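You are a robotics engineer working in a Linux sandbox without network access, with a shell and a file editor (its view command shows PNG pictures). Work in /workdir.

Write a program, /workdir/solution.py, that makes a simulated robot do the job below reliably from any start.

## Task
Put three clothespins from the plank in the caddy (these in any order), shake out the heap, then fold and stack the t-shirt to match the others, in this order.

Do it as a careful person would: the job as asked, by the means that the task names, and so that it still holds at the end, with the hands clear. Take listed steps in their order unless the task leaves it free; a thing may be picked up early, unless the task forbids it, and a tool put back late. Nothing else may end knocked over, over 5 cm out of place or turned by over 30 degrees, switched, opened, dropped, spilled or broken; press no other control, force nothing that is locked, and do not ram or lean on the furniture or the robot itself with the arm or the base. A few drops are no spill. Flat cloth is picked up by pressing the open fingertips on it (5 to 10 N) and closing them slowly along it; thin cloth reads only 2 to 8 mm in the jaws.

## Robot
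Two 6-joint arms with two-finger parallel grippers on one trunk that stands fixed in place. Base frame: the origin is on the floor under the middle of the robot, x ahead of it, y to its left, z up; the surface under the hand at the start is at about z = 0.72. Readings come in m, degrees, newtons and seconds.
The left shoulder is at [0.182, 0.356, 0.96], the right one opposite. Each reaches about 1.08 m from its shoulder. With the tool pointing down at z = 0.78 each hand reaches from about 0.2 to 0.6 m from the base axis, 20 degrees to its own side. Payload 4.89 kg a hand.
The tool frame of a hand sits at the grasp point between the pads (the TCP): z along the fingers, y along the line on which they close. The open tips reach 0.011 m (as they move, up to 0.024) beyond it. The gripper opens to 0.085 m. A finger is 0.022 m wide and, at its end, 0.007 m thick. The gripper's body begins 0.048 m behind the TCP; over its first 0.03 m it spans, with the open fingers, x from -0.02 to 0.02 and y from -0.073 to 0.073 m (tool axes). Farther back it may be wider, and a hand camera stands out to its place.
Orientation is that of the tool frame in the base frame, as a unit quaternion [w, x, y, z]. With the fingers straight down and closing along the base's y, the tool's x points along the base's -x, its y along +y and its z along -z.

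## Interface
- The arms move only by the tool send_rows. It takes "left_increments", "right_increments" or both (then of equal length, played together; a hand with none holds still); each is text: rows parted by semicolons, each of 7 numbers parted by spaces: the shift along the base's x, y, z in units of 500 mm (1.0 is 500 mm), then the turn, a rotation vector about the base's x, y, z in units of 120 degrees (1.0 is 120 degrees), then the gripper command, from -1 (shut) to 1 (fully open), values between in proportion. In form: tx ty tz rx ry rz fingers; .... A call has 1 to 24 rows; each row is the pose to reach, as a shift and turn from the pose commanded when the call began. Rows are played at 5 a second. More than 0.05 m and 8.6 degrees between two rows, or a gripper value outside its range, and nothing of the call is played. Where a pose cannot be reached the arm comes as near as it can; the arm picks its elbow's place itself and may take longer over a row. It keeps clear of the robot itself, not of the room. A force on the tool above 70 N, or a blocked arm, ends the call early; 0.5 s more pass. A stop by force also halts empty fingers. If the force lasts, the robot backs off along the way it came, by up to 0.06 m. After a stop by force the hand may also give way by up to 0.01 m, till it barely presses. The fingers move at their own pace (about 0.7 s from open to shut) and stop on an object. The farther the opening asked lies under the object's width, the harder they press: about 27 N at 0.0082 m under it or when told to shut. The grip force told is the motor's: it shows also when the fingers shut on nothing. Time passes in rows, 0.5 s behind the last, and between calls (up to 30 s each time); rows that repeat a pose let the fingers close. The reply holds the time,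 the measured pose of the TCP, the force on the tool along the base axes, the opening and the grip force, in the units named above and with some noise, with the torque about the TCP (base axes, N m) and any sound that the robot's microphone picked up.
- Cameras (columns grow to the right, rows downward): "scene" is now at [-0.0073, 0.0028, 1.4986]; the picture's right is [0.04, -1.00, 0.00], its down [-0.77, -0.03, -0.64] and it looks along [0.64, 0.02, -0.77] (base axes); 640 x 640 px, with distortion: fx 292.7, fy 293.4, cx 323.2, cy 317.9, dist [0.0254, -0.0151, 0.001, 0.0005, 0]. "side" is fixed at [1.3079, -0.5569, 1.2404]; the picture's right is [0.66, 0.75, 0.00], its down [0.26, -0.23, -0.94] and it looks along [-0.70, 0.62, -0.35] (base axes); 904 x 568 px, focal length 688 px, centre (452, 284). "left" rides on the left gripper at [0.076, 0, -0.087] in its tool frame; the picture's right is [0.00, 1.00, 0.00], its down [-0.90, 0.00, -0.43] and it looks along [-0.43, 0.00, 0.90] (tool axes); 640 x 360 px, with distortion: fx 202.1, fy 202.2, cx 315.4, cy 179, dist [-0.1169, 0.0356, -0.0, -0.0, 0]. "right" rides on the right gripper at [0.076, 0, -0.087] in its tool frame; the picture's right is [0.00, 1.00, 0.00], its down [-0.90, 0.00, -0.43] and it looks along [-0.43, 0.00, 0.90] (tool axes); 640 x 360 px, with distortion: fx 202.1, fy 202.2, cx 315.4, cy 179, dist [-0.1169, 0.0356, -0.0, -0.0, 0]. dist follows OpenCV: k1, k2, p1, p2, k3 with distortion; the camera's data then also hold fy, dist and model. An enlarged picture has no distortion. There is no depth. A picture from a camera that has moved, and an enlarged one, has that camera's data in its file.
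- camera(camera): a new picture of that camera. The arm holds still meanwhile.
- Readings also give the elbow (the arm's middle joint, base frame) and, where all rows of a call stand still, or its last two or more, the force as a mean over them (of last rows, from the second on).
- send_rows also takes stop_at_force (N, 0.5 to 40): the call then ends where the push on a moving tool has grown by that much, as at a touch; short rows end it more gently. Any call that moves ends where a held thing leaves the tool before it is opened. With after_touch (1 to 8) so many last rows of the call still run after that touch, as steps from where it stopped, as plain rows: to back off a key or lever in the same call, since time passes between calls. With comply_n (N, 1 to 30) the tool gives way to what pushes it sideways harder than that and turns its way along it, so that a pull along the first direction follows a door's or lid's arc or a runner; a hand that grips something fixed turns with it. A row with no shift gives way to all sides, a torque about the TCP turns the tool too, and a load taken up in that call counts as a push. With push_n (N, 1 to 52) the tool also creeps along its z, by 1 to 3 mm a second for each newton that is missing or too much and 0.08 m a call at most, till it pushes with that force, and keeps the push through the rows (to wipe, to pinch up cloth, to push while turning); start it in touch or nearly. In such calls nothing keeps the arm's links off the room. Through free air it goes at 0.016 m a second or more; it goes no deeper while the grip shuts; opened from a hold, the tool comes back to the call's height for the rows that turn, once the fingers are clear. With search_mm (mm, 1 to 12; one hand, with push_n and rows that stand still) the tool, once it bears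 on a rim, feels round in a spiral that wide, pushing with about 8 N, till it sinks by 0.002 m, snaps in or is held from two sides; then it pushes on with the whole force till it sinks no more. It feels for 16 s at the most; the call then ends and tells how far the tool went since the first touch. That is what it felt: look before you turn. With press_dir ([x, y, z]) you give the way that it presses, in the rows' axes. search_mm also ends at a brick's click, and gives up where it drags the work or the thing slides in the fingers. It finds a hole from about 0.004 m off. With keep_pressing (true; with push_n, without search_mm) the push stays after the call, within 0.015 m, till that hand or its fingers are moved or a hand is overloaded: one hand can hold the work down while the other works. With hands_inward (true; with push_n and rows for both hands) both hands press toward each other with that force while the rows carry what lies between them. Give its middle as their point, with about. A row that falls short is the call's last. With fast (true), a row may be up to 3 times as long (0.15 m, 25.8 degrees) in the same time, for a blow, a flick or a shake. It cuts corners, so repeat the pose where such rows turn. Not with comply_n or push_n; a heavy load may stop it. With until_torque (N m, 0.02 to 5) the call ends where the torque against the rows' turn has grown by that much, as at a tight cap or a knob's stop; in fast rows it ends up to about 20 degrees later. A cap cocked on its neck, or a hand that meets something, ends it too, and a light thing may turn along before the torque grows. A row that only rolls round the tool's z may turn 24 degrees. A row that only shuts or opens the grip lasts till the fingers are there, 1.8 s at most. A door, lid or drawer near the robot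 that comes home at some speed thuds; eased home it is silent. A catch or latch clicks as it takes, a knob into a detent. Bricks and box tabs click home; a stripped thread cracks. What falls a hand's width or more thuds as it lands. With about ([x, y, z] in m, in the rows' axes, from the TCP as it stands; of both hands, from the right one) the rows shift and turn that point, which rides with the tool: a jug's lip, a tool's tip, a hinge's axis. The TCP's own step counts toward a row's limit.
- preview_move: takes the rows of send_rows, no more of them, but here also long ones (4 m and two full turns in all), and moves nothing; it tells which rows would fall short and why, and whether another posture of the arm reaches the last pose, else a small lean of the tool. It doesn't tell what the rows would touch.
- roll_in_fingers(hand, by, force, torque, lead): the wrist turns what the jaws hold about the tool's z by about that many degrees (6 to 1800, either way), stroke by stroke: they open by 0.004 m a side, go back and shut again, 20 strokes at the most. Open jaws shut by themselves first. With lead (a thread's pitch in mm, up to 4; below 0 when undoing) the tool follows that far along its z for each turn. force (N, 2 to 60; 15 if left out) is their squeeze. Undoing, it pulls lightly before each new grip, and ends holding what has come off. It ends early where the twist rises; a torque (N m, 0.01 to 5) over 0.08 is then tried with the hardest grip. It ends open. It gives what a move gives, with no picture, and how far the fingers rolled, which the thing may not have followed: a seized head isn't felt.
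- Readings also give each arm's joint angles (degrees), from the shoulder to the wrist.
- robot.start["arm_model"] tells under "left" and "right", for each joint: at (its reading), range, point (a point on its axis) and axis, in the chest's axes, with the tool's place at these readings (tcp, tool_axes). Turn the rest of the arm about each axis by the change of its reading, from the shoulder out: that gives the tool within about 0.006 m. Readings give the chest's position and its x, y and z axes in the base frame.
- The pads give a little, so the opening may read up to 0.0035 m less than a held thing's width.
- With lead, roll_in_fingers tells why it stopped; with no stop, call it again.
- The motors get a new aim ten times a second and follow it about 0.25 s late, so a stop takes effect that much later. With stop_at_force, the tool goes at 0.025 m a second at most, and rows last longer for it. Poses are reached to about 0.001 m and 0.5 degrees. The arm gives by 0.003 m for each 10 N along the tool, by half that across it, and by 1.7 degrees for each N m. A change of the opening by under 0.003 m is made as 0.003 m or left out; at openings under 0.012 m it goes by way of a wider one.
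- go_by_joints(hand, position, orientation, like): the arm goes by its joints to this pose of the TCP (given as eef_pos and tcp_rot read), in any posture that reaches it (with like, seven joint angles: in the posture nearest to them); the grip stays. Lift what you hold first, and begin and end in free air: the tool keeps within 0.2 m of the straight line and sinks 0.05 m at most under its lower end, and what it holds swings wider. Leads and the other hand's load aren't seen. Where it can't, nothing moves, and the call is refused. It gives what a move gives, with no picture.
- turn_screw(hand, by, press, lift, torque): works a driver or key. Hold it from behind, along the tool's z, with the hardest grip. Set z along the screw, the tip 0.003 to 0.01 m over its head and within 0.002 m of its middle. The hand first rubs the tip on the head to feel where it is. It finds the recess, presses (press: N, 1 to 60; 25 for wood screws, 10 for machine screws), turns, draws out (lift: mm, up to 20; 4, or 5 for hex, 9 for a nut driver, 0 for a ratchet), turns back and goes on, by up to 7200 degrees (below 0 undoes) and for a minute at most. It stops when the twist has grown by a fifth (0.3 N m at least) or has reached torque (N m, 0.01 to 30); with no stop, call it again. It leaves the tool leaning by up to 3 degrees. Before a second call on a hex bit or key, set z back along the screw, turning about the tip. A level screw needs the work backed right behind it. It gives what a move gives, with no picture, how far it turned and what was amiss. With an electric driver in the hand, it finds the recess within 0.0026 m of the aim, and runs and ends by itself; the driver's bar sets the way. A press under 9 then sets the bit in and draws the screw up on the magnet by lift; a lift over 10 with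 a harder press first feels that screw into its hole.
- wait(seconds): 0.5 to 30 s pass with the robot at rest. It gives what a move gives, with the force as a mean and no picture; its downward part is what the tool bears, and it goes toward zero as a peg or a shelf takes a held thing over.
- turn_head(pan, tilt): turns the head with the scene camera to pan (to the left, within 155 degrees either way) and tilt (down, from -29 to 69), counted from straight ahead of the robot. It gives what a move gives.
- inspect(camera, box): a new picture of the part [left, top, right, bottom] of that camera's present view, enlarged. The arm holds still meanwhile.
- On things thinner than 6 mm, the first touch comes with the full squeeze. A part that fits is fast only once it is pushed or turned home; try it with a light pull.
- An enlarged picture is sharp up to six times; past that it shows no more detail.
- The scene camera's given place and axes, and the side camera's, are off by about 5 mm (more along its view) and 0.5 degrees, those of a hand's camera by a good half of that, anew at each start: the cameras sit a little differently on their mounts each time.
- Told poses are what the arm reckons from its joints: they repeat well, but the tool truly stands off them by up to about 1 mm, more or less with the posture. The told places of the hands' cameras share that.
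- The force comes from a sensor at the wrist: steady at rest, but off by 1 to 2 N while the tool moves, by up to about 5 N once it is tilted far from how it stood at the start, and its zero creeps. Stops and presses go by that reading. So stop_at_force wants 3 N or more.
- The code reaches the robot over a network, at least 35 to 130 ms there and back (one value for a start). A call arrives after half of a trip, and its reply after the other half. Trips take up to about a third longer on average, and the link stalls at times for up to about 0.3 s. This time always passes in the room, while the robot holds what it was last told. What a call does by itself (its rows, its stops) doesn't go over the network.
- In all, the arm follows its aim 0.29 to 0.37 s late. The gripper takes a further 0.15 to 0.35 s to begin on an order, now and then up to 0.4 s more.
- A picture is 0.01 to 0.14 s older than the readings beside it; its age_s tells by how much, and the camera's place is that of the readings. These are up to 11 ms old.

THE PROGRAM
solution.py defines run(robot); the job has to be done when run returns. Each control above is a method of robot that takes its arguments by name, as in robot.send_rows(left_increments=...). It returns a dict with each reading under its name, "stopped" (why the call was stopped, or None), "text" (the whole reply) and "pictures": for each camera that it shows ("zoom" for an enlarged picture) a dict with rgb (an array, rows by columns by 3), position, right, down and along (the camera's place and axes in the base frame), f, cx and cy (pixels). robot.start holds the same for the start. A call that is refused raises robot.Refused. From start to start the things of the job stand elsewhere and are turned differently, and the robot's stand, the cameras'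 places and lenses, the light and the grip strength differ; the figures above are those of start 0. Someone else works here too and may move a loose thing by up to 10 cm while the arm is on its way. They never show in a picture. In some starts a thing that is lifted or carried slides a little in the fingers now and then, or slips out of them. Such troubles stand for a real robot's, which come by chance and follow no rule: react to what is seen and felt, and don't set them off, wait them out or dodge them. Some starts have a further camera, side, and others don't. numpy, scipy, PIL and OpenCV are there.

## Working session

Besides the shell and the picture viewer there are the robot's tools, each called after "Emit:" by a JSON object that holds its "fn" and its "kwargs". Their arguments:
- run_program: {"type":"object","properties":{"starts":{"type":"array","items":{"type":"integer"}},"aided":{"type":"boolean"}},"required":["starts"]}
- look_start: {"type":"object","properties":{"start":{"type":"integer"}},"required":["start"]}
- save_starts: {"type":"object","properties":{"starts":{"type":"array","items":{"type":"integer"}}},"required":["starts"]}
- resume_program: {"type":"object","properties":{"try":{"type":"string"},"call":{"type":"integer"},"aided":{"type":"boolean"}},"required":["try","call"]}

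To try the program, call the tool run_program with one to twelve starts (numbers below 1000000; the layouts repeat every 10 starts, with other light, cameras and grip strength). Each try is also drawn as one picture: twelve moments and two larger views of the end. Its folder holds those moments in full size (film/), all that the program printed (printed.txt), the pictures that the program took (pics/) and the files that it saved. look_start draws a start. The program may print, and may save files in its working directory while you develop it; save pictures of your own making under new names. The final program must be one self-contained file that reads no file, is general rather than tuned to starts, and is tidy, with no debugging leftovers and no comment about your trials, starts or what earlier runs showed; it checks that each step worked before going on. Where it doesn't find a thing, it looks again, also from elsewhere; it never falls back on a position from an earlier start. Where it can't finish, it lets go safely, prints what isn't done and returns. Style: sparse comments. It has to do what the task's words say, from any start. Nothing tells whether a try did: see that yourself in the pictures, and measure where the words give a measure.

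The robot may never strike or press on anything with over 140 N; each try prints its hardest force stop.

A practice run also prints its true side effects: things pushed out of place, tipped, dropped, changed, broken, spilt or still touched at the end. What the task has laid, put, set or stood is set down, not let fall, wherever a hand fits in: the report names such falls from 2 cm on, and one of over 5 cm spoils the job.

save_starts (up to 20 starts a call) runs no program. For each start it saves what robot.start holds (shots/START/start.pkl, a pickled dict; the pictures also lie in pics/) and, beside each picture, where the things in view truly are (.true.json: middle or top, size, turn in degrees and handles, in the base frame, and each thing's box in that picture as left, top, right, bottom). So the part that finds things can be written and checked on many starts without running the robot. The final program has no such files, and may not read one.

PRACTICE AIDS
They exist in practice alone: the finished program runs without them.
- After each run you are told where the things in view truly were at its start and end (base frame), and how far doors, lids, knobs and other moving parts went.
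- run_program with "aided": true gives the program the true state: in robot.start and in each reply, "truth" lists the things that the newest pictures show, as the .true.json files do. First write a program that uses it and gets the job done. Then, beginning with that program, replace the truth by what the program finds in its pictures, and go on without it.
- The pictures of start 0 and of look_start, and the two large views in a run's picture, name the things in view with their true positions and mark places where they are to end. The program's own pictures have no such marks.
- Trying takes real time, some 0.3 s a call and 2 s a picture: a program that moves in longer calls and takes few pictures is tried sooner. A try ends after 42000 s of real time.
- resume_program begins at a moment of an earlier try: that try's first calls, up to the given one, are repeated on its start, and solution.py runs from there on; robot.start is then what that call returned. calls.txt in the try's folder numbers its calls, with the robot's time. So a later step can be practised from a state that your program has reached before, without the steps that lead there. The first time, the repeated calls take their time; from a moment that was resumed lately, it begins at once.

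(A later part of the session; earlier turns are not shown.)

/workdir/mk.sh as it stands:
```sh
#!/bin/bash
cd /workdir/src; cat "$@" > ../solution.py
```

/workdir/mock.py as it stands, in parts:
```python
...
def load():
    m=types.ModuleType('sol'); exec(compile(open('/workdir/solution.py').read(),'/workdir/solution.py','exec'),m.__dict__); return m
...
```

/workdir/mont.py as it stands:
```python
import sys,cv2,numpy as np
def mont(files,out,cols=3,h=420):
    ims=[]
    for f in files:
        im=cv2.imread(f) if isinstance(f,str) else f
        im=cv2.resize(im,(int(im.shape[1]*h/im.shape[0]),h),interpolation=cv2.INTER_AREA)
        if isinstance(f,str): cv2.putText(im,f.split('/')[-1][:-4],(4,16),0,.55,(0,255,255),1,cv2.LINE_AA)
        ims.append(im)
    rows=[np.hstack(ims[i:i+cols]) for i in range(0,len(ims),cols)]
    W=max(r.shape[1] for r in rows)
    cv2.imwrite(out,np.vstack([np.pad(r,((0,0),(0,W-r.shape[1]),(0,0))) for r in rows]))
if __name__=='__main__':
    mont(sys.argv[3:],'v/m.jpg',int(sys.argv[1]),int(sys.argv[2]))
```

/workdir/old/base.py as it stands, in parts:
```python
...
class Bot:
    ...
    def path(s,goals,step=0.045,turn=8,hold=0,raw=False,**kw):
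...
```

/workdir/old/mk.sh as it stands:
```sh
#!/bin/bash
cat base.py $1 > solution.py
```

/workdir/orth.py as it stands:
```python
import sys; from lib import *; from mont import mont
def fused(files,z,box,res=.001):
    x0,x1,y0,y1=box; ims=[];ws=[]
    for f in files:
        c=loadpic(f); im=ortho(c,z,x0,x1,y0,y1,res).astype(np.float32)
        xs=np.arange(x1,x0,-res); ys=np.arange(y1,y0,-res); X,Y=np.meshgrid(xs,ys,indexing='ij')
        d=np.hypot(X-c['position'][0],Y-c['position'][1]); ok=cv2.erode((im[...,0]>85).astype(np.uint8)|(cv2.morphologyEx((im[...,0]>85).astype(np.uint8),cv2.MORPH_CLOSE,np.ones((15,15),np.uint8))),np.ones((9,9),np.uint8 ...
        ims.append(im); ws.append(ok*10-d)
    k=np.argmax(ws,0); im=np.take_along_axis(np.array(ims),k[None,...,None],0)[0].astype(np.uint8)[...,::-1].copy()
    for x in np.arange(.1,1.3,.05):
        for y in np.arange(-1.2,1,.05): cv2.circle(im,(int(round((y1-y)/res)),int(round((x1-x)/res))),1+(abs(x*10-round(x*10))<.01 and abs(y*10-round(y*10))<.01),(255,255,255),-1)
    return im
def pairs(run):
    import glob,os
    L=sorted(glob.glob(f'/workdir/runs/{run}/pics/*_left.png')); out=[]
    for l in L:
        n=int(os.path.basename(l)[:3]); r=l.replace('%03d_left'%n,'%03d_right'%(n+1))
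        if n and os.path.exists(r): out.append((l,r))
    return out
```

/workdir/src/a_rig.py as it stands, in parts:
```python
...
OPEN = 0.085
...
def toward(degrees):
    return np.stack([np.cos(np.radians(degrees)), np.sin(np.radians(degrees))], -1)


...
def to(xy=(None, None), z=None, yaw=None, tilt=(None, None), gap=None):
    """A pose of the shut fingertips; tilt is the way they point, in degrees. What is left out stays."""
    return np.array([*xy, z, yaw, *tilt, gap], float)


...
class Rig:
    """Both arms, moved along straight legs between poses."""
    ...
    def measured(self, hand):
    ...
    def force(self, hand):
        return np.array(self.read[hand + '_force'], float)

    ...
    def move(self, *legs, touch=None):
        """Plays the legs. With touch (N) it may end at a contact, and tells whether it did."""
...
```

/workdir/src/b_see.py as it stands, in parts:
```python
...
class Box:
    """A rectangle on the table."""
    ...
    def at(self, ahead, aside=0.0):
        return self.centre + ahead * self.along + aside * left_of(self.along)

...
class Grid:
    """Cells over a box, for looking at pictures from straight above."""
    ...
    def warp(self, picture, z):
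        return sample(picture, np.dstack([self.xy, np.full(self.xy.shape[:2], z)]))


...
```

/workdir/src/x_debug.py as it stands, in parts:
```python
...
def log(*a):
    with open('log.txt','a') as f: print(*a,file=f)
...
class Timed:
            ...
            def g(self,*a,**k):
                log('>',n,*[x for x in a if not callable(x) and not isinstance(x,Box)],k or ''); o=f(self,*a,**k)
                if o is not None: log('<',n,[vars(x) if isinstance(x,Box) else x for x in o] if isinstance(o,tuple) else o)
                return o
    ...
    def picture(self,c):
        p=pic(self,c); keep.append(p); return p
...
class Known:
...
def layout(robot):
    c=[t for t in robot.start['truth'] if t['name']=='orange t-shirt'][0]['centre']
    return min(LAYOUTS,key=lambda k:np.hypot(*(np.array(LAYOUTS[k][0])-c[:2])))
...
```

Emit:
{"fn": "run_program", "kwargs": {"starts": [9,1], "aided": true}}

```text
start 9: the program ran to its end; ended at 42 s after 30 calls; force stops 0; side effects: none; picture: runs/009_start9/film.png
truly, at the start (base frame, m): clothespin middle [0.997, 0.338, 0.728], turned -7.0 degrees; peg tub top [0.617, 0.221, 0.734], turned -69.0 degrees; clothespin middle [0.846, 0.253, 0.742], turned -74.0 degrees; clothespin middle [0.794, 0.314, 0.742], turned 83.0 degrees; orange t-shirt middle [0.596, -0.39, 0.764], its own corners (two of the hem, then the upper outer ends) [[0.691, -0.389, 0.724], [0.584, -0.409, 0.722], [0.686, -0.268, 0.732], [0.66, -0.455, 0.721]], the middle of its top edge [0.489, -0.351, 0.724], 12% lying open; caddy middle [0.617, 0.219, 0.752], turned -69.0 degrees; plank middle [0.764, 0.318, 0.727], turned 83.0 degrees; folded orange t-shirt middle [0.812, 0.601, 0.763], turned 98.0 degrees; folded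 orange t-shirt middle [0.796, 0.598, 0.743], turned 96.0 degrees; shirt board middle [0.804, 0.604, 0.727], turned 97.0 degrees
truly, at the end (base frame, m): clothespin middle [0.997, 0.338, 0.728], turned -7.0 degrees; peg tub top [0.617, 0.221, 0.734], turned -69.0 degrees; clothespin middle [0.846, 0.253, 0.742], turned -74.0 degrees; clothespin middle [0.794, 0.314, 0.742], turned 83.0 degrees; orange t-shirt middle [0.596, -0.39, 0.764], its own corners (two of the hem, then the upper outer ends) [[0.691, -0.389, 0.724], [0.584, -0.409, 0.722], [0.686, -0.268, 0.732], [0.66, -0.455, 0.721]], the middle of its top edge [0.489, -0.351, 0.724], 12% lying open; folded orange t-shirt middle [0.81, 0.587, 0.763], turned 104.0 degrees; folded orange t-shirt middle [0.799, 0.591, 0.743], turned 100.0 degrees

start 1: the program ran to its end; ended at 22 s after 17 calls; force stops 0; side effects: none; picture: runs/009_start1/film.png
truly, at the start (base frame, m): clothespin middle [0.789, 0.293, 0.742], turned 89.0 degrees; peg tub top [0.489, 0.235, 0.724], turned 23.0 degrees; clothespin middle [0.968, 0.325, 0.728], turned -77.0 degrees; clothespin middle [0.875, 0.389, 0.729], turned 176.0 degrees; orange t-shirt middle [0.589, -0.317, 0.764], its own corners (two of the hem, then the upper outer ends) [[0.677, -0.282, 0.724], [0.585, -0.339, 0.722], [0.628, -0.171, 0.732], [0.673, -0.354, 0.721]], the middle of its top edge [0.474, -0.32, 0.724], 12% lying open; plank middle [0.759, 0.293, 0.727], turned 89.0 degrees; folded orange t-shirt middle [0.838, 0.592, 0.763], turned 90.0 degrees; folded orange t-shirt middle [0.821, 0.601, 0.743], turned 87.0 degrees; caddy middle [0.489, 0.235, 0.742], turned 23.0 degrees; shirt board middle [0.83, 0.596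, 0.727], turned 88.0 degrees
truly, at the end (base frame, m): clothespin middle [0.789, 0.259, 0.742], turned 94.0 degrees; peg tub top [0.489, 0.235, 0.724], turned 23.0 degrees; clothespin middle [0.968, 0.325, 0.728], turned -77.0 degrees; clothespin middle [0.875, 0.389, 0.729], turned 176.0 degrees; orange t-shirt middle [0.589, -0.317, 0.764], its own corners (two of the hem, then the upper outer ends) [[0.677, -0.282, 0.724], [0.585, -0.339, 0.722], [0.628, -0.171, 0.732], [0.673, -0.354, 0.721]], the middle of its top edge [0.474, -0.32, 0.724], 12% lying open; folded orange t-shirt middle [0.838, 0.592, 0.763], turned 90.0 degrees
```

Emit:
{"fn": "resume_program", "kwargs": {"try": "006_start8", "call": 23, "aided": true}}

```text
start 8: the program ran to its end; ended at 119 s after 35 calls; force stops 0; side effects: none; picture: runs/010_start8/film.png
truly, at the start (base frame, m): clothespin middle [1.018, 0.379, 0.729], turned -94.0 degrees; peg tub top [0.458, 0.45, 0.724], turned -15.0 degrees; clothespin middle [0.862, 0.458, 0.742], turned 105.0 degrees; clothespin middle [0.888, 0.24, 0.728], turned -157.0 degrees; orange t-shirt middle [0.693, -0.237, 0.764], its own corners (two of the hem, then the upper outer ends) [[0.788, -0.236, 0.724], [0.681, -0.256, 0.722], [0.783, -0.115, 0.732], [0.757, -0.302, 0.721]], the middle of its top edge [0.586, -0.198, 0.724], 12% lying open; caddy middle [0.458, 0.45, 0.742], turned -15.0 degrees; plank middle [0.834, 0.417, 0.727], turned 84.0 degrees
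truly, at the end (base frame, m): clothespin middle [1.018, 0.379, 0.729], turned -94.0 degrees; peg tub top [0.458, 0.45, 0.724], turned -15.0 degrees; clothespin middle [0.862, 0.458, 0.742], turned 105.0 degrees; clothespin middle [0.892, 0.24, 0.728], turned -156.0 degrees; orange t-shirt middle [0.58, -0.002, 0.733], its own corners (two of the hem, then the upper outer ends) [[0.433, -0.081, 0.723], [0.454, 0.167, 0.731], [0.488, 0.066, 0.725], [0.465, -0.045, 0.728]], the middle of its top edge [0.401, -0.007, 0.722], 32% lying open; caddy middle [0.458, 0.45, 0.742], turned -15.0 degrees
118.4
```

Emit:
{"fn": "resume_program", "kwargs": {"try": "006_start8", "call": 23, "aided": true}}

```text
start 8: the program ran to its end; ended at 126 s after 35 calls; force stops 0; side effects: none; picture: runs/011_start8/film.png
truly, at the start (base frame, m): clothespin middle [1.018, 0.379, 0.729], turned -94.0 degrees; peg tub top [0.458, 0.45, 0.724], turned -15.0 degrees; clothespin middle [0.862, 0.458, 0.742], turned 105.0 degrees; clothespin middle [0.888, 0.24, 0.728], turned -157.0 degrees; orange t-shirt middle [0.693, -0.237, 0.764], its own corners (two of the hem, then the upper outer ends) [[0.788, -0.236, 0.724], [0.681, -0.256, 0.722], [0.783, -0.115, 0.732], [0.757, -0.302, 0.721]], the middle of its top edge [0.586, -0.198, 0.724], 12% lying open; caddy middle [0.458, 0.45, 0.742], turned -15.0 degrees; plank middle [0.834, 0.417, 0.727], turned 84.0 degrees
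truly, at the end (base frame, m): clothespin middle [1.018, 0.379, 0.729], turned -94.0 degrees; peg tub top [0.458, 0.45, 0.724], turned -15.0 degrees; clothespin middle [0.862, 0.458, 0.742], turned 105.0 degrees; clothespin middle [0.89, 0.239, 0.728], turned -156.0 degrees; orange t-shirt middle [0.587, -0.014, 0.732], its own corners (two of the hem, then the upper outer ends) [[0.443, -0.128, 0.731], [0.458, 0.163, 0.723], [0.501, 0.072, 0.726], [0.456, -0.085, 0.724]], the middle of its top edge [0.408, -0.026, 0.722], 35% lying open; caddy middle [0.458, 0.45, 0.742], turned -15.0 degrees
124.7
```

```bash
cd /workdir; ls -l --time-style=full-iso runs/01[01]_start8/log.txt runs/009*/log.txt; for r in 009_start9 009_start1; do grep -v "send\|came" runs/$r/log.txt | cut -c1-170; done;  for r in 010_start8 011_start8; do grep -v "came\|insp" runs/$r/log.txt | cut -c1-200 | grep -v truth; grep truth runs/$r/log.txt | tail -1; done; python3 mont.py 3 500 runs/009_start9/t?.jpg runs/009_start1/t?.jpg; cp v/m.jpg v/m1.jpg
python3 - <<'E'
import sys; sys.path.insert(0,'/workdir')
from orth import *
ims=[]
for r in('010_start8','011_start8'):
    p=pairs(r); ims+=[fused(p[-2],.73,(.3,.8,-.4,.35)),fused(p[-1],.74,(.33,.83,-.22,.22))]
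    import glob; ims+=glob.glob(f'/workdir/runs/{r}/d*done_s.jpg')
mont(ims,'/workdir/v/m.jpg',3,500)
E
```

```text
-rw-r--r-- 1 agent agent 2556 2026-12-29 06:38:38.491149379 +0000 runs/009_start1/log.txt
-rw-r--r-- 1 agent agent 4584 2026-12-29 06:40:34.504279734 +0000 runs/009_start9/log.txt
-rw-r--r-- 1 agent agent 6894 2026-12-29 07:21:03.030875198 +0000 runs/010_start8/log.txt
-rw-r--r-- 1 agent agent 6888 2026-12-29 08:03:18.425645301 +0000 runs/011_start8/log.txt
touch True [-0.2  0.   0.1] [0.792 0.599 0.761 8.024 0.114 0.008 0.08 ]
pressed [-2.2  0.2 10.3]
drag [5.8 0.6 8.5] [-0.09, 0.01, 0.05]
drag [5.1 1.2 8.6] [-0.16, 0.07, 0.02]
   {'name': 'folded orange t-shirt', 'centre': [0.776, 0.596, 0.763], 'size': [0.286, 0.372, 0.02], 'yaw': 99.0, 'tilt': 0, 'foot_top_z': [0.754, 0.773]}
   {'name': 'folded orange t-shirt', 'centre': [0.76, 0.592, 0.743], 'size': [0.286, 0.372, 0.02], 'yaw': 96.0, 'tilt': 0, 'foot_top_z': [0.73, 0.756]}
touch True [-0.1  0.2 -0.2] [ 0.752  0.592  0.762  7.796 -0.457 -0.031  0.08 ]
pressed [-1.1  0.2  2. ]
drag [-2.7 -0.2  3.4] [-0.07, -0.04, -0.09]
drag [-2.2  0.1  1.7] [-0.05, -0.1, -0.06]
   {'name': 'folded orange t-shirt', 'centre': [0.835, 0.602, 0.763], 'size': [0.286, 0.372, 0.02], 'yaw': 104.0, 'tilt': 0, 'foot_top_z': [0.754, 0.773]}
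touch True [-0.3 -0.1  3.2] [0.64  0.588 0.748 7.453 1.161 1.568 0.08 ]
pressed [-5.1  5.5 14.1]
drag [5.2 0.4 8.1] [0.2, -0.04, -0.11]
drag [ 1.3 -0.4  2.5] [0.04, -0.02, -0.04]
drag [-0.5 -0.5 -0.2] [0.08, -0.06, -0.01]
   {'name': 'folded orange t-shirt', 'centre': [0.744, 0.59, 0.763], 'size': [0.286, 0.372, 0.02], 'yaw': 107.0, 'tilt': 0, 'foot_top_z': [0.754, 0.773]}
   {'name': 'folded orange t-shirt', 'centre': [0.733, 0.598, 0.743], 'size': [0.286, 0.372, 0.02], 'yaw': 103.0, 'tilt': 0, 'foot_top_z': [0.73, 0.756]}
drag [-0.8 -0.9 -1.8] [0.15, -0.19, 0.05]
drag [-1.1 -0.7 -1.7] [0.1, -0.22, 0.03]
drag [-2.3 -0.8 -2.5] [0.12, -0.25, 0.08]
drag [-9.1  0.  -1.2] [-0.01, -0.15, 0.02]
drag [-0.3 -0.5 -1.4] [0.1, -0.09, 0.03]
   {'name': 'folded orange t-shirt', 'centre': [0.81, 0.587, 0.763], 'size': [0.286, 0.372, 0.02], 'yaw': 104.0, 'tilt': 0, 'foot_top_z': [0.754, 0.773]}
   {'name': 'folded orange t-shirt', 'centre': [0.799, 0.591, 0.743], 'size': [0.286, 0.372, 0.02], 'yaw': 100.0, 'tilt': 0, 'foot_top_z': [0.73, 0.756]}
touch True [-0.1 -0.3  0.1] [ 0.65   0.467  0.733 -0.229  0.     0.     0.   ]
pressed [-4.  -1.1 16.1]
drag [ 0.   0.1 -0.3] [-0.01, 0.0, 0.0]
drag [ 0.6 -0.1 -1. ] [0.01, 0.08, 0.0]
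drag [ 0.5 -0.3 -0.2] [0.06, 0.08, -0.01]
   {'name': 'folded orange t-shirt', 'centre': [0.838, 0.592, 0.763], 'size': [0.286, 0.372, 0.02], 'yaw': 90.0, 'tilt': 0, 'foot_top_z': [0.754, 0.773]}
   {'name': 'folded orange t-shirt', 'centre': [0.821, 0.601, 0.743], 'size': [0.286, 0.372, 0.02], 'yaw': 87.0, 'tilt': 0, 'foot_top_z': [0.73, 0.756]}
touch True [ 0.3 -0.3 -0.7] [ 0.73   0.294  0.732 90.324  0.08   0.243  0.08 ]
pressed [ 0.3 -0.2  5.9]
drag [0.2 3.  6.1] [0.0, -0.32, 0.15]
drag [-0.1  3.   5.6] [-0.05, -0.33, 0.13]
drag [-0.3 -2.9  5.9] [0.03, -0.37, -0.15]
drag [-0.6 -2.6  4.8] [0.02, -0.3, -0.14]
   {'name': 'folded orange t-shirt', 'centre': [0.838, 0.592, 0.763], 'size': [0.286, 0.372, 0.02], 'yaw': 90.0, 'tilt': 0, 'foot_top_z': [0.754, 0.773]}
variant 0
> lay_across 0.496831339054093 1 
  [1 send w203 t61.5+5.7] rows 22 l [0.88  0.278 0.775] F[-0.1 -1.1  0.2] g0.0035/36 r [ 0.986 -0.207  0.772] F[-0.7  0.7  0.1] g0.0032/7
  [2 send w56 t67.2+3.3] rows 7 l [0.68  0.158 1.164] F[ 0.2 -0.1  0. ] g0.0851/0 r [ 0.68  -0.222  1.164] F[0.8 0.2 0.1] g0.0851/0
see 1 ('left', 'right') area 0.309 ink 0.69688
ends [array([0.806, 0.265]), array([ 0.804, -0.298])]
> ridge {'left': array([0.806, 0.265]), 'right': array([ 0.804, -0.298])} {'left': np.float64(-90.12890375824169), 'right': np.float64(89.87109624175831)} 0.045 
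  [5 send w321 t70.5+10.0] rows 13 l [0.806 0.266 0.747] F[-1.4 -0.2  8.5] g0.0045/12 r [ 0.805 -0.298  0.747] F[1.1 0.3 8. ] g0.0035/36
< ridge True
> drape 1 {'more': 0.035}
  [6 send w142 t80.5+4.1] rows 16 l [0.683 0.251 1.402] F[ 0.7 -0.1 -0.4] g0.0038/11 r [ 0.684 -0.313  1.402] F[ 0.3  0.5 -0.3] g0.0032/36
  [7 send w38 t84.6+1.4] rows 3 l [0.683 0.267 1.402] F[ 0.7 -0.9  0.1] g0.0038/11 r [ 0.684 -0.33   1.402] F[-0.2  0.8 -0.1] g0.0032/36
snap 2 hang
snap 3 hang_s
  [12 send w91 t86.0+3.8] rows 12 l [0.391 0.267 1.044] F[-0.2 -0.7 -0.5] g0.0038/10 r [ 0.39  -0.331  1.044] F[ 0.2  0.4 -0.4] g0.0032/36
snap 4 turn_s
  [15 send w225 t89.8+3.7] rows 13 l [0.682 0.268 0.759] F[-0.7  1.  -0.7] g0.0038/11 r [ 0.682 -0.331  0.759] F[-0.1  0.2  0.7] g0.0032/36
  [16 send w110 t93.5+3.4] rows 7 l [0.53  0.158 1.164] F[ 0.  -0.3  0.1] g0.0851/0 r [ 0.53  -0.222  1.164] F[-0.1  0.   0.1] g0.0851/0
see 5 ('left', 'right') area 0.175 ink 0.61669
snap 6 strip_s
sides [-0.124  0.137] [array([-0.152,  0.121]), array([-0.133,  0.133]), array([-0.124,  0.139]), array([-0.124,  0.141])]
> ridge {'left': array([ 0.415, -0.019]), 'right': array([ 0.639, -0.024])} {'left': np.float64(-1.4061945533474756), 'right': np.float64(-1.4061945533474756)} 0.05 {'pitch': {'left': 17, 'right': -10
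  [21 send w316 t96.9+6.7] rows 15 l [ 0.408 -0.018  0.75 ] F[-0.3 -0.9  9.8] g0.0064/21 r [ 0.644 -0.024  0.749] F[ 0.4 -0.8 11.6] g0.0048/36
< ridge True
> put 0.72 {'more': 0.01}
  [22 send w195 t103.6+2.8] rows 10 l [ 0.408 -0.018  1.163] F[ 0.3 -0.3 -0.4] g0.0061/21 r [ 0.642 -0.024  1.163] F[ 0.2 -0.2 -0.6] g0.0045/36
  [23 send w174 t106.4+2.8] rows 10 l [0.374 0.123 1.163] F[ 0.2 -0.6  0.6] g0.0048/36 r [ 0.374 -0.123  1.163] F[0.1 0.8 0. ] g0.0045/36
snap 7 turned
snap 8 turned_s
  [28 send w264 t109.2+4.8] rows 17 l [0.745 0.123 0.763] F[-0.3  1.1 -0.3] g0.0048/36 r [ 0.745 -0.123  0.762] F[-0.4  0.1  1.4] g0.0038/36
  [29 send w109 t114.0+4.4] rows 15 l [0.56  0.191 1.074] F[-0.1 -1.   0.4] g0.0851/0 r [ 0.56  -0.191  1.074] F[0.2 0.  0.6] g0.0851/0
see 9 ('left', 'right') area 0.112 ink 0.76110
snap 10 done
snap 11 done_s
   truth {'centre': [0.58, -0.002, 0.733], 'corners': [[0.424, -0.157, 0.744], [0.737, -0.137, 0.741], [0.741, 0.138, 0.74], [0.421, 0.152, 0.725]], 'top_z': 0.76, 'own_corners': [[0.433, -0.081, 0.723], [0.454, 0.167, 0.731], [0.488, 0.066, 0.725], [0.465, -0.045, 0.728]], 'lies_open': 0.32, 'neck': [0.401, -0.007, 0.722]}
variant 1
> lay_across 0.496831339054093 1 
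  [1 send w296 t61.5+6.3] rows 22 l [0.881 0.279 0.774] F[ 0.  -1.   0.5] g0.0035/36 r [ 0.987 -0.206  0.773] F[-0.5  0.4  0.4] g0.0032/7
  [2 send w99 t67.8+3.2] rows 7 l [0.68  0.159 1.164] F[-0.3 -0.3  0.4] g0.0851/0 r [ 0.68  -0.222  1.164] F[-0.3 -0.2  1. ] g0.0851/0
see 1 ('left', 'right') area 0.306 ink 0.69751
ends [array([0.806, 0.262]), array([ 0.806, -0.295])]
> ridge {'left': array([0.806, 0.262]), 'right': array([ 0.806, -0.295])} {'left': np.float64(-89.97973042198174), 'right': np.float64(90.02026957801826)} 0.06 
  [5 send w301 t71.0+7.4] rows 13 l [0.808 0.263 0.747] F[ 0.4 -0.7  7.8] g0.0035/36 r [ 0.807 -0.295  0.747] F[-1.1 -0.1  8. ] g0.0035/36
< ridge True
> drape 1 {'more': 0.06}
  [6 send w230 t78.4+5.0] rows 16 l [0.682 0.247 1.403] F[ 0.6 -0.7  0.1] g0.0035/36 r [ 0.682 -0.31   1.403] F[-0.2  0.2 -0.2] g0.0035/36
  [7 send w96 t83.4+2.4] rows 3 l [0.683 0.277 1.403] F[ 0.5 -1.4 -0.1] g0.0035/36 r [ 0.684 -0.34   1.403] F[ 0.   1.1 -0.3] g0.0035/36
snap 2 hang
snap 3 hang_s
  [12 send w95 t85.8+3.7] rows 12 l [0.39  0.277 1.044] F[ 0.2 -0.9 -0.3] g0.0035/36 r [ 0.39  -0.341  1.043] F[ 0.4  0.8 -0.2] g0.0035/36
snap 4 turn_s
  [15 send w116 t89.5+3.8] rows 13 l [0.682 0.277 0.759] F[-0.7  0.5 -1.1] g0.0032/36 r [ 0.682 -0.34   0.758] F[-0.1  0.8  0.4] g0.0035/36
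  [16 send w74 t93.3+3.9] rows 7 l [0.531 0.159 1.163] F[ 0.  -0.4  0.4] g0.0851/0 r [ 0.531 -0.222  1.164] F[0.  0.5 0.6] g0.0848/0
see 5 ('left', 'right') area 0.186 ink 0.68154
snap 6 strip_s
sides [-0.13   0.149] [array([-0.151,  0.132]), array([-0.136,  0.142]), array([-0.129,  0.154]), array([-0.131,  0.157])]
> ridge {'left': array([ 0.411, -0.019]), 'right': array([ 0.654, -0.025])} {'left': np.float64(-1.4690932275116495), 'right': np.float64(-1.4690932275116495)} 0.065 {'pitch': {'left': 17, 'right': -1
  [21 send w398 t97.2+11.4] rows 15 l [ 0.406 -0.018  0.749] F[ 1.7 -0.4  9.1] g0.0061/17 r [ 0.66  -0.024  0.75 ] F[ 1.5 -0.9 11.5] g0.0080/19
< ridge True
> put 0.72 {'more': 0.025}
  [22 send w119 t108.6+3.8] rows 10 l [ 0.405 -0.018  1.163] F[ 0.9 -0.2 -0.3] g0.0061/17 r [ 0.658 -0.025  1.164] F[ 0.   0.  -0.5] g0.0067/15
  [23 send w108 t112.4+2.9] rows 10 l [0.374 0.139 1.163] F[ 0.  -1.5  0. ] g0.0051/36 r [ 0.374 -0.139  1.163] F[0.4 1.8 0.5] g0.0064/13
snap 7 turned
snap 8 turned_s
  [28 send w158 t115.3+5.0] rows 17 l [0.746 0.14  0.762] F[-1.2 -0.4 -0.1] g0.0051/36 r [ 0.746 -0.139  0.762] F[-0.6  1.9  1.4] g0.0061/12
  [29 send w73 t120.3+4.4] rows 15 l [0.56  0.19  1.073] F[-0.2 -0.3  0.2] g0.0851/0 r [ 0.56  -0.19   1.074] F[0.  0.1 0.8] g0.0851/0
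see 9 ('left', 'right') area 0.121 ink 0.76548
snap 10 done
snap 11 done_s
   truth {'centre': [0.587, -0.014, 0.732], 'corners': [[0.464, -0.214, 0.728], [0.752, -0.139, 0.748], [0.745, 0.146, 0.736], [0.426, 0.145, 0.725]], 'top_z': 0.76, 'own_corners': [[0.443, -0.128, 0.731], [0.458, 0.163, 0.723], [0.501, 0.072, 0.726], [0.456, -0.085, 0.724]], 'lies_open': 0.35, 'neck': [0.408, -0.026, 0.722]}
```

View /workdir/v/m.jpg

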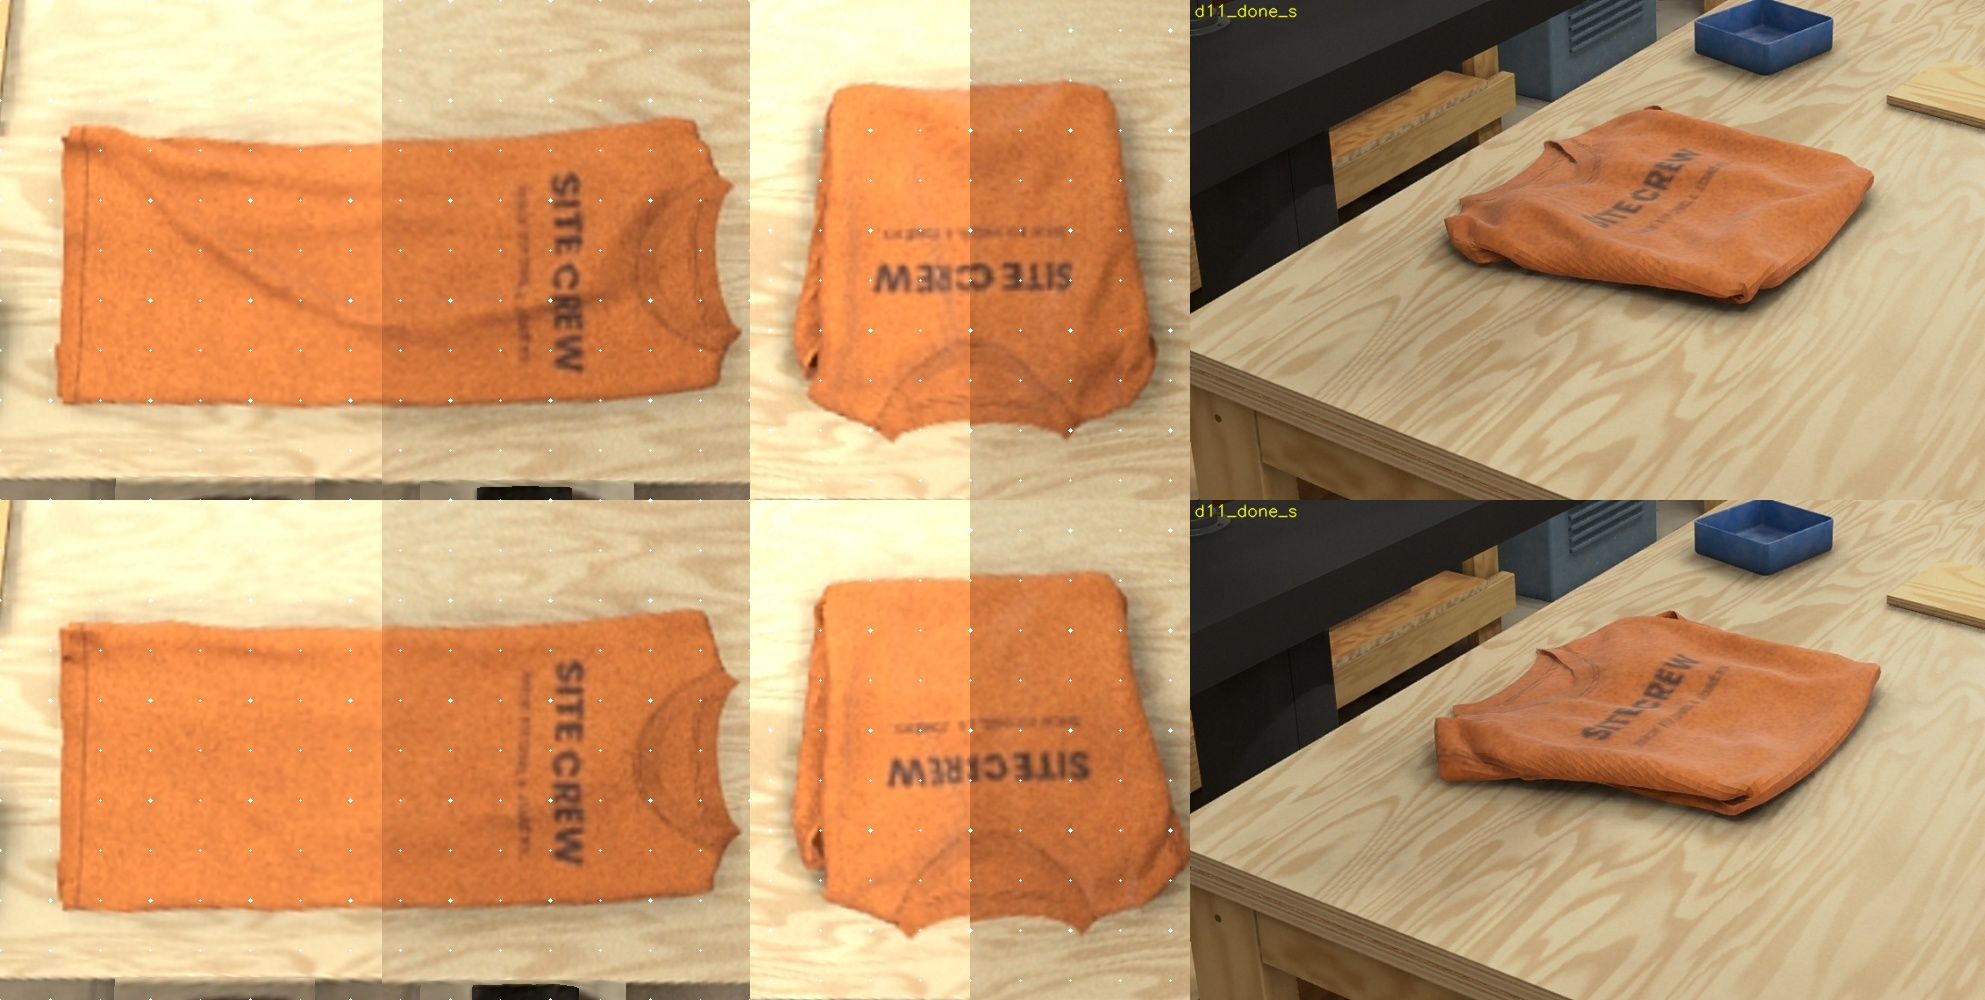

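View /workdir/v/m1.jpg

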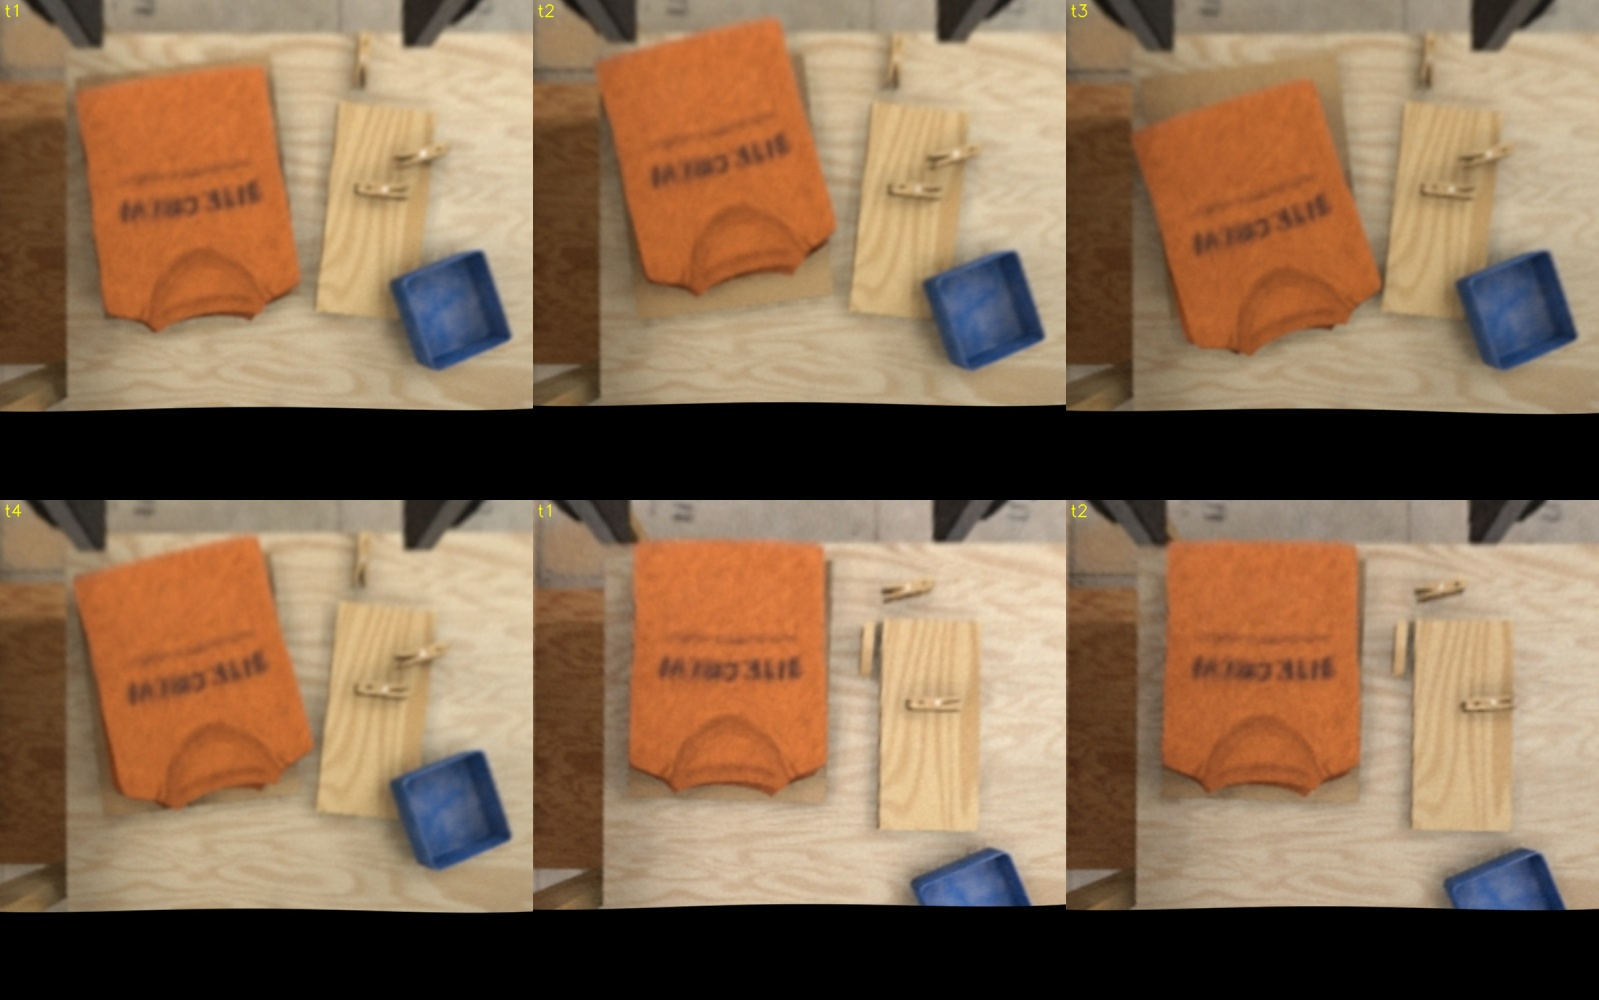

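```bash
cd /workdir; python3 mont.py 3 560 runs/010_start8/d0[78]* runs/010_start8/d10* runs/011_start8/d0[78]* runs/011_start8/d10* runs/011_start8/d0[346]*
```

```text
(no output)
```

View /workdir/v/m.jpg

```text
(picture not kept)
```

```bash
cd /workdir; cat > src/z_exp8.py <<'E'
def run(robot):
    k=layout(robot); robot=Timed(robot); rig=Rig(robot); scene=Known(k); h='left'; P=scene.pile
    def top(tag):
        rig.move({h:to(z=0.95)},{h:to(P.at(-0.1,-0.08),1.15,0,(0,0),OPEN)})
        p=rig.picture(h); g=Grid(Box(P.at(-0.12,-0.1),(1,0),.75,.8),0.001); cv2.imwrite(tag+'.jpg',g.warp(p,0.735).astype(np.uint8)[::-1,::-1,::-1])
    def push(a,d,yaw,tilt,n):
        rig.move({h:to(a,0.85,yaw,tilt*d,0)},{h:to(z=0.727),'pace':0.03})
        for i in range(n):
            t=rig.move({h:to(a+0.015*(i+1)*d),'pace':0.008},touch=30); log('push',t,rig.force(h),rig.measured(h)[:3])
            if t: break
        rig.move({h:to(a)})
    B=Box((.83,.596),toward(-2),.37,.30) if k==1 else Box((.804,.604),toward(7),.37,.30)
    if k==1:
        push(B.at(-.205),B.along,0,35,3); top('t1')
    else:
        push(np.array([.72,.425]),np.array([0,-1.]),90,0,3); top('t1')
E
./mk.sh a_rig.py b_see.py x_debug.py z_exp8.py; python3 -m py_compile solution.py
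```

```text
(no output)
```

Emit:
{"fn": "run_program", "kwargs": {"starts": [1,9], "aided": true}}

```text
start 1: the program ran to its end; ended at 9 s after 7 calls; force stops 0; side effects: none; picture: runs/012_start1/film.png
truly, at the start (base frame, m): clothespin middle [0.789, 0.293, 0.742], turned 89.0 degrees; peg tub top [0.489, 0.235, 0.724], turned 23.0 degrees; clothespin middle [0.968, 0.325, 0.728], turned -77.0 degrees; clothespin middle [0.875, 0.389, 0.729], turned 176.0 degrees; orange t-shirt middle [0.589, -0.317, 0.764], its own corners (two of the hem, then the upper outer ends) [[0.677, -0.282, 0.724], [0.585, -0.339, 0.722], [0.628, -0.171, 0.732], [0.673, -0.354, 0.721]], the middle of its top edge [0.474, -0.32, 0.724], 12% lying open; plank middle [0.759, 0.293, 0.727], turned 89.0 degrees; folded orange t-shirt middle [0.838, 0.592, 0.763], turned 90.0 degrees; folded orange t-shirt middle [0.821, 0.601, 0.743], turned 87.0 degrees; caddy middle [0.489, 0.235, 0.742], turned 23.0 degrees; shirt board middle [0.83, 0.596, 0.727], turned 88.0 degrees
truly, at the end (base frame, m): clothespin middle [0.789, 0.293, 0.742], turned 89.0 degrees; peg tub top [0.489, 0.235, 0.724], turned 23.0 degrees; clothespin middle [0.968, 0.325, 0.728], turned -77.0 degrees; clothespin middle [0.875, 0.389, 0.729], turned 176.0 degrees; orange t-shirt middle [0.589, -0.317, 0.764], its own corners (two of the hem, then the upper outer ends) [[0.677, -0.282, 0.724], [0.585, -0.339, 0.722], [0.628, -0.171, 0.732], [0.673, -0.354, 0.721]], the middle of its top edge [0.474, -0.32, 0.724], 12% lying open; folded orange t-shirt middle [0.863, 0.592, 0.763], turned 90.0 degrees

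start 9: the program ran to its end; ended at 10 s after 7 calls; force stops 0; side effects: none; picture: runs/012_start9/film.png
truly, at the start (base frame, m): clothespin middle [0.997, 0.338, 0.728], turned -7.0 degrees; peg tub top [0.617, 0.221, 0.734], turned -69.0 degrees; clothespin middle [0.846, 0.253, 0.742], turned -74.0 degrees; clothespin middle [0.794, 0.314, 0.742], turned 83.0 degrees; orange t-shirt middle [0.596, -0.39, 0.764], its own corners (two of the hem, then the upper outer ends) [[0.691, -0.389, 0.724], [0.584, -0.409, 0.722], [0.686, -0.268, 0.732], [0.66, -0.455, 0.721]], the middle of its top edge [0.489, -0.351, 0.724], 12% lying open; caddy middle [0.617, 0.219, 0.752], turned -69.0 degrees; plank middle [0.764, 0.318, 0.727], turned 83.0 degrees; folded orange t-shirt middle [0.812, 0.601, 0.763], turned 98.0 degrees; folded orange t-shirt middle [0.796, 0.598, 0.743], turned 96.0 degrees; shirt board middle [0.804, 0.604, 0.727], turned 97.0 degrees
truly, at the end (base frame, m): clothespin middle [0.997, 0.338, 0.728], turned -7.0 degrees; peg tub top [0.624, 0.19, 0.734], turned -72.0 degrees; clothespin middle [0.854, 0.237, 0.742], turned -69.0 degrees; clothespin middle [0.797, 0.293, 0.742], turned 88.0 degrees; orange t-shirt middle [0.596, -0.39, 0.764], its own corners (two of the hem, then the upper outer ends) [[0.691, -0.389, 0.724], [0.584, -0.409, 0.722], [0.686, -0.268, 0.732], [0.66, -0.455, 0.721]], the middle of its top edge [0.489, -0.351, 0.724], 12% lying open; folded orange t-shirt middle [0.812, 0.601, 0.763], turned 98.0 degrees; folded orange t-shirt middle [0.796, 0.598, 0.743], turned 96.0 degrees
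```

```bash
cd /workdir; grep -h push runs/012_start1/log.txt runs/012_start9/log.txt; python3 mont.py 2 600 runs/012_start1/t1.jpg runs/012_start9/t1.jpg
```

```text
push False [-8.3  0.8  0.6] [0.638 0.603 0.728]
push False [-15.3   0.4   6.2] [0.651 0.603 0.73 ]
push False [-18.    2.3   7.9] [0.665 0.603 0.731]
push False [-0.4  1.5 -0.4] [0.72  0.41  0.727]
push False [-0.6  5.  -0.5] [0.72  0.397 0.727]
push False [-1.3  3.9  0. ] [0.72  0.382 0.728]
```

View /workdir/v/m.jpg

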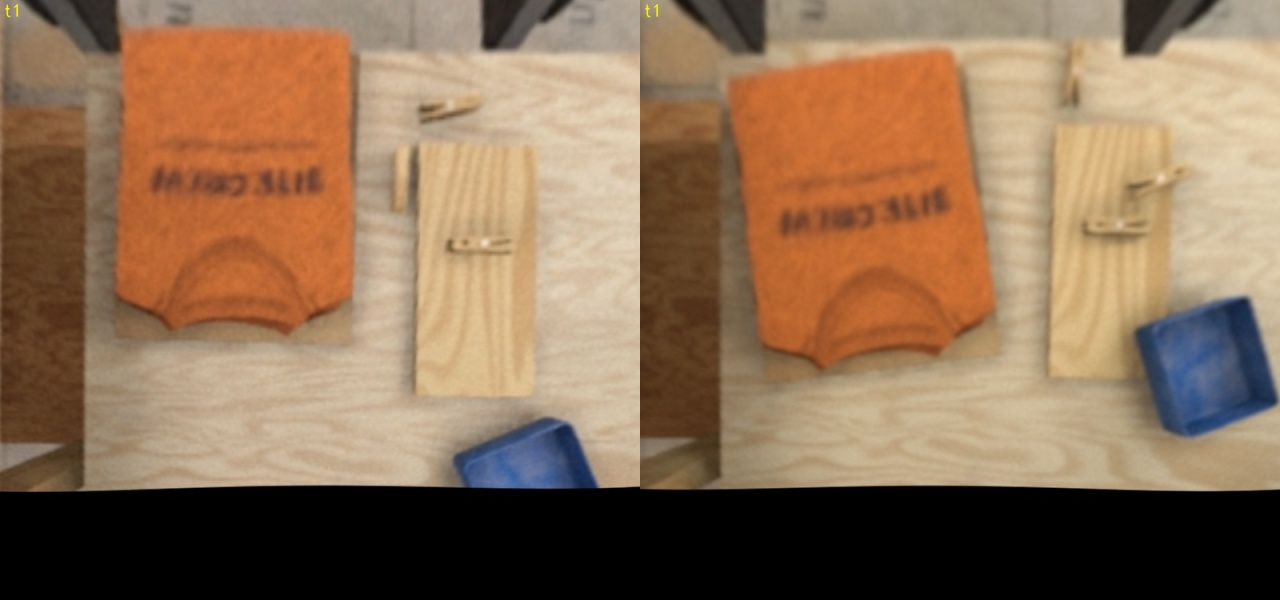

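```bash
cd /workdir; ls src runs | tr '\n' ' '; python3 - <<'E'
import json,numpy as np,glob,re
for n in range(10):
    seen={}
    for f in glob.glob(f'/workdir/shots/{n}/pics/*.true.json')+glob.glob(f'/workdir/shots/{n+10}/pics/*.true.json'):
        for t in json.load(open(f))['things']:
            c=t.get('centre',t.get('top')); key=(t['name'],round(c[0],1),round(c[1],1),round(c[2],2))
            seen[key]=(t['name'],c,t.get('yaw'),t.get('tilt'))
    print(n,[v for v in seen.values() if v[0]!='orange t-shirt'])
E
```

```text
runs: 002_start0 003_start0 004_start0 004_start1 004_start3 004_start7 005_start0 005_start1 005_start2 005_start3 005_start4 005_start5 005_start6 005_start7 005_start8 005_start9 006_start0 006_start3 006_start7 006_start8 006_start9 007_start1 007_start9 008_start8 009_start1 009_start9 010_start8 011_start8 012_start1 012_start9  src: a_rig.py b_see.py d_shirt.py e_fold.py x_debug.py z_exp4.py z_exp5.py z_exp6.py z_exp7.py z_exp8.py 0 [('clothespin', [0.734, 0.301, 0.728], -76.0, 0), ('peg tub', [0.521, 0.262, 0.724], -140.0, None), ('clothespin', [0.834, 0.469, 0.742], -104.0, 0), ('clothespin', [0.934, 0.444, 0.742], 33.0, 0)]
1 [('clothespin', [0.789, 0.293, 0.742], 89.0, 0), ('peg tub', [0.489, 0.235, 0.724], 23.0, None), ('clothespin', [0.968, 0.325, 0.728], -77.0, 0), ('clothespin', [0.875, 0.389, 0.729], 176.0, 90), ('plank', [0.759, 0.293, 0.727], 89.0, 0), ('folded orange t-shirt', [0.838, 0.592, 0.763], 90.0, 0), ('folded orange t-shirt', [0.821, 0.601, 0.743], 87.0, 0), ('caddy', [0.489, 0.235, 0.742], 23.0, 0), ('shirt board', [0.83, 0.596, 0.727], 88.0, 0)]
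2 [('clothespin', [0.796, -0.029, 0.742], 90.0, 0), ('peg tub', [0.593, -0.028, 0.736], 171.0, None), ('clothespin', [0.953, -0.016, 0.736], -4.0, 12), ('clothespin', [0.693, -0.163, 0.728], -152.0, 0), ('caddy', [0.59, -0.027, 0.754], 172.0, 9), ('plank', [0.766, -0.028, 0.727], 90.0, 0), ('folded orange t-shirt', [0.851, 0.253, 0.763], 94.0, 0), ('folded orange t-shirt', [0.834, 0.255, 0.743], 91.0, 0), ('shirt board', [0.842, 0.256, 0.727], 93.0, 0), ('routing template', [0.57, 0.61, 0.909], -90.0, 0), ('painted trim', [0.72, 0.61, 0.909], -90.0, 0)]
3 [('clothespin', [0.579, -0.501, 0.742], 66.0, 0), ('peg tub', [0.655, -0.36, 0.724], -108.0, None), ('clothespin', [0.528, -0.391, 0.728], 105.0, 0), ('clothespin', [0.716, -0.582, 0.739], -31.0, 17), ('plank', [0.545, -0.52, 0.727], -90.0, 0), ('caddy', [0.655, -0.36, 0.742], -108.0, 0), ('folded orange t-shirt', [0.508, -0.81, 0.763], -87.0, 0), ('folded orange t-shirt', [0.525, -0.814, 0.743], -89.0, 0)]
4 [('clothespin', [0.657, 0.379, 0.728], 98.0, 0), ('peg tub', [0.762, 0.198, 0.734], 64.0, None), ('clothespin', [1.083, 0.337, 0.728], 11.0, 0), ('clothespin', [0.89, 0.293, 0.742], 86.0, 0), ('caddy', [0.762, 0.195, 0.753], 64.0, 7), ('plank', [0.86, 0.295, 0.727], 86.0, 0), ('folded orange t-shirt', [0.925, 0.583, 0.763], 91.0, 0), ('folded orange t-shirt', [0.907, 0.59, 0.743], 89.0, 0), ('shirt board', [0.916, 0.587, 0.727], 90.0, 0)]
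5 [('clothespin', [1.087, 0.194, 0.728], 175.0, 0), ('peg tub', [0.701, 0.302, 0.737], 126.0, None), ('clothespin', [0.873, 0.238, 0.728], -36.0, 0), ('clothespin', [0.88, 0.38, 0.742], 89.0, 0), ('caddy', [0.701, 0.299, 0.755], 126.0, 8)]
6 [('clothespin', [0.311, -0.368, 0.728], 148.0, 0), ('clothespin', [0.326, -0.452, 0.728], 164.0, 0), ('clothespin', [0.551, -0.615, 0.742], -89.0, 0), ('plank', [0.581, -0.614, 0.727], -89.0, 0), ('folded orange t-shirt', [0.474, -0.88, 0.763], -89.0, 0), ('peg tub', [0.835, -0.808, 0.724], 100.0, None)]
7 [('clothespin', [0.631, 0.135, 0.728], 63.0, 0), ('peg tub', [0.48, 0.06, 0.724], -13.0, None), ('clothespin', [1.026, 0.162, 0.728], 109.0, 0), ('clothespin', [0.831, 0.126, 0.742], 75.0, 0), ('caddy', [0.48, 0.06, 0.742], -13.0, 0), ('routing template', [0.57, 0.81, 0.909], -90.0, 0), ('painted trim', [0.72, 0.81, 0.909], -90.0, 0)]
8 [('clothespin', [1.018, 0.379, 0.729], -94.0, 90), ('peg tub', [0.458, 0.45, 0.724], -15.0, None), ('clothespin', [0.862, 0.458, 0.742], 105.0, 0), ('clothespin', [0.888, 0.24, 0.728], -157.0, 0), ('caddy', [0.458, 0.45, 0.742], -15.0, 0), ('plank', [0.834, 0.417, 0.727], 84.0, 0)]
9 [('clothespin', [0.997, 0.338, 0.728], -7.0, 0), ('peg tub', [0.617, 0.221, 0.734], -69.0, None), ('clothespin', [0.794, 0.314, 0.742], 83.0, 0), ('caddy', [0.617, 0.219, 0.752], -69.0, 6), ('plank', [0.764, 0.318, 0.727], 83.0, 0), ('folded orange t-shirt', [0.812, 0.601, 0.763], 98.0, 0), ('folded orange t-shirt', [0.796, 0.598, 0.743], 96.0, 0), ('shirt board', [0.804, 0.604, 0.727], 97.0, 0)]
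```

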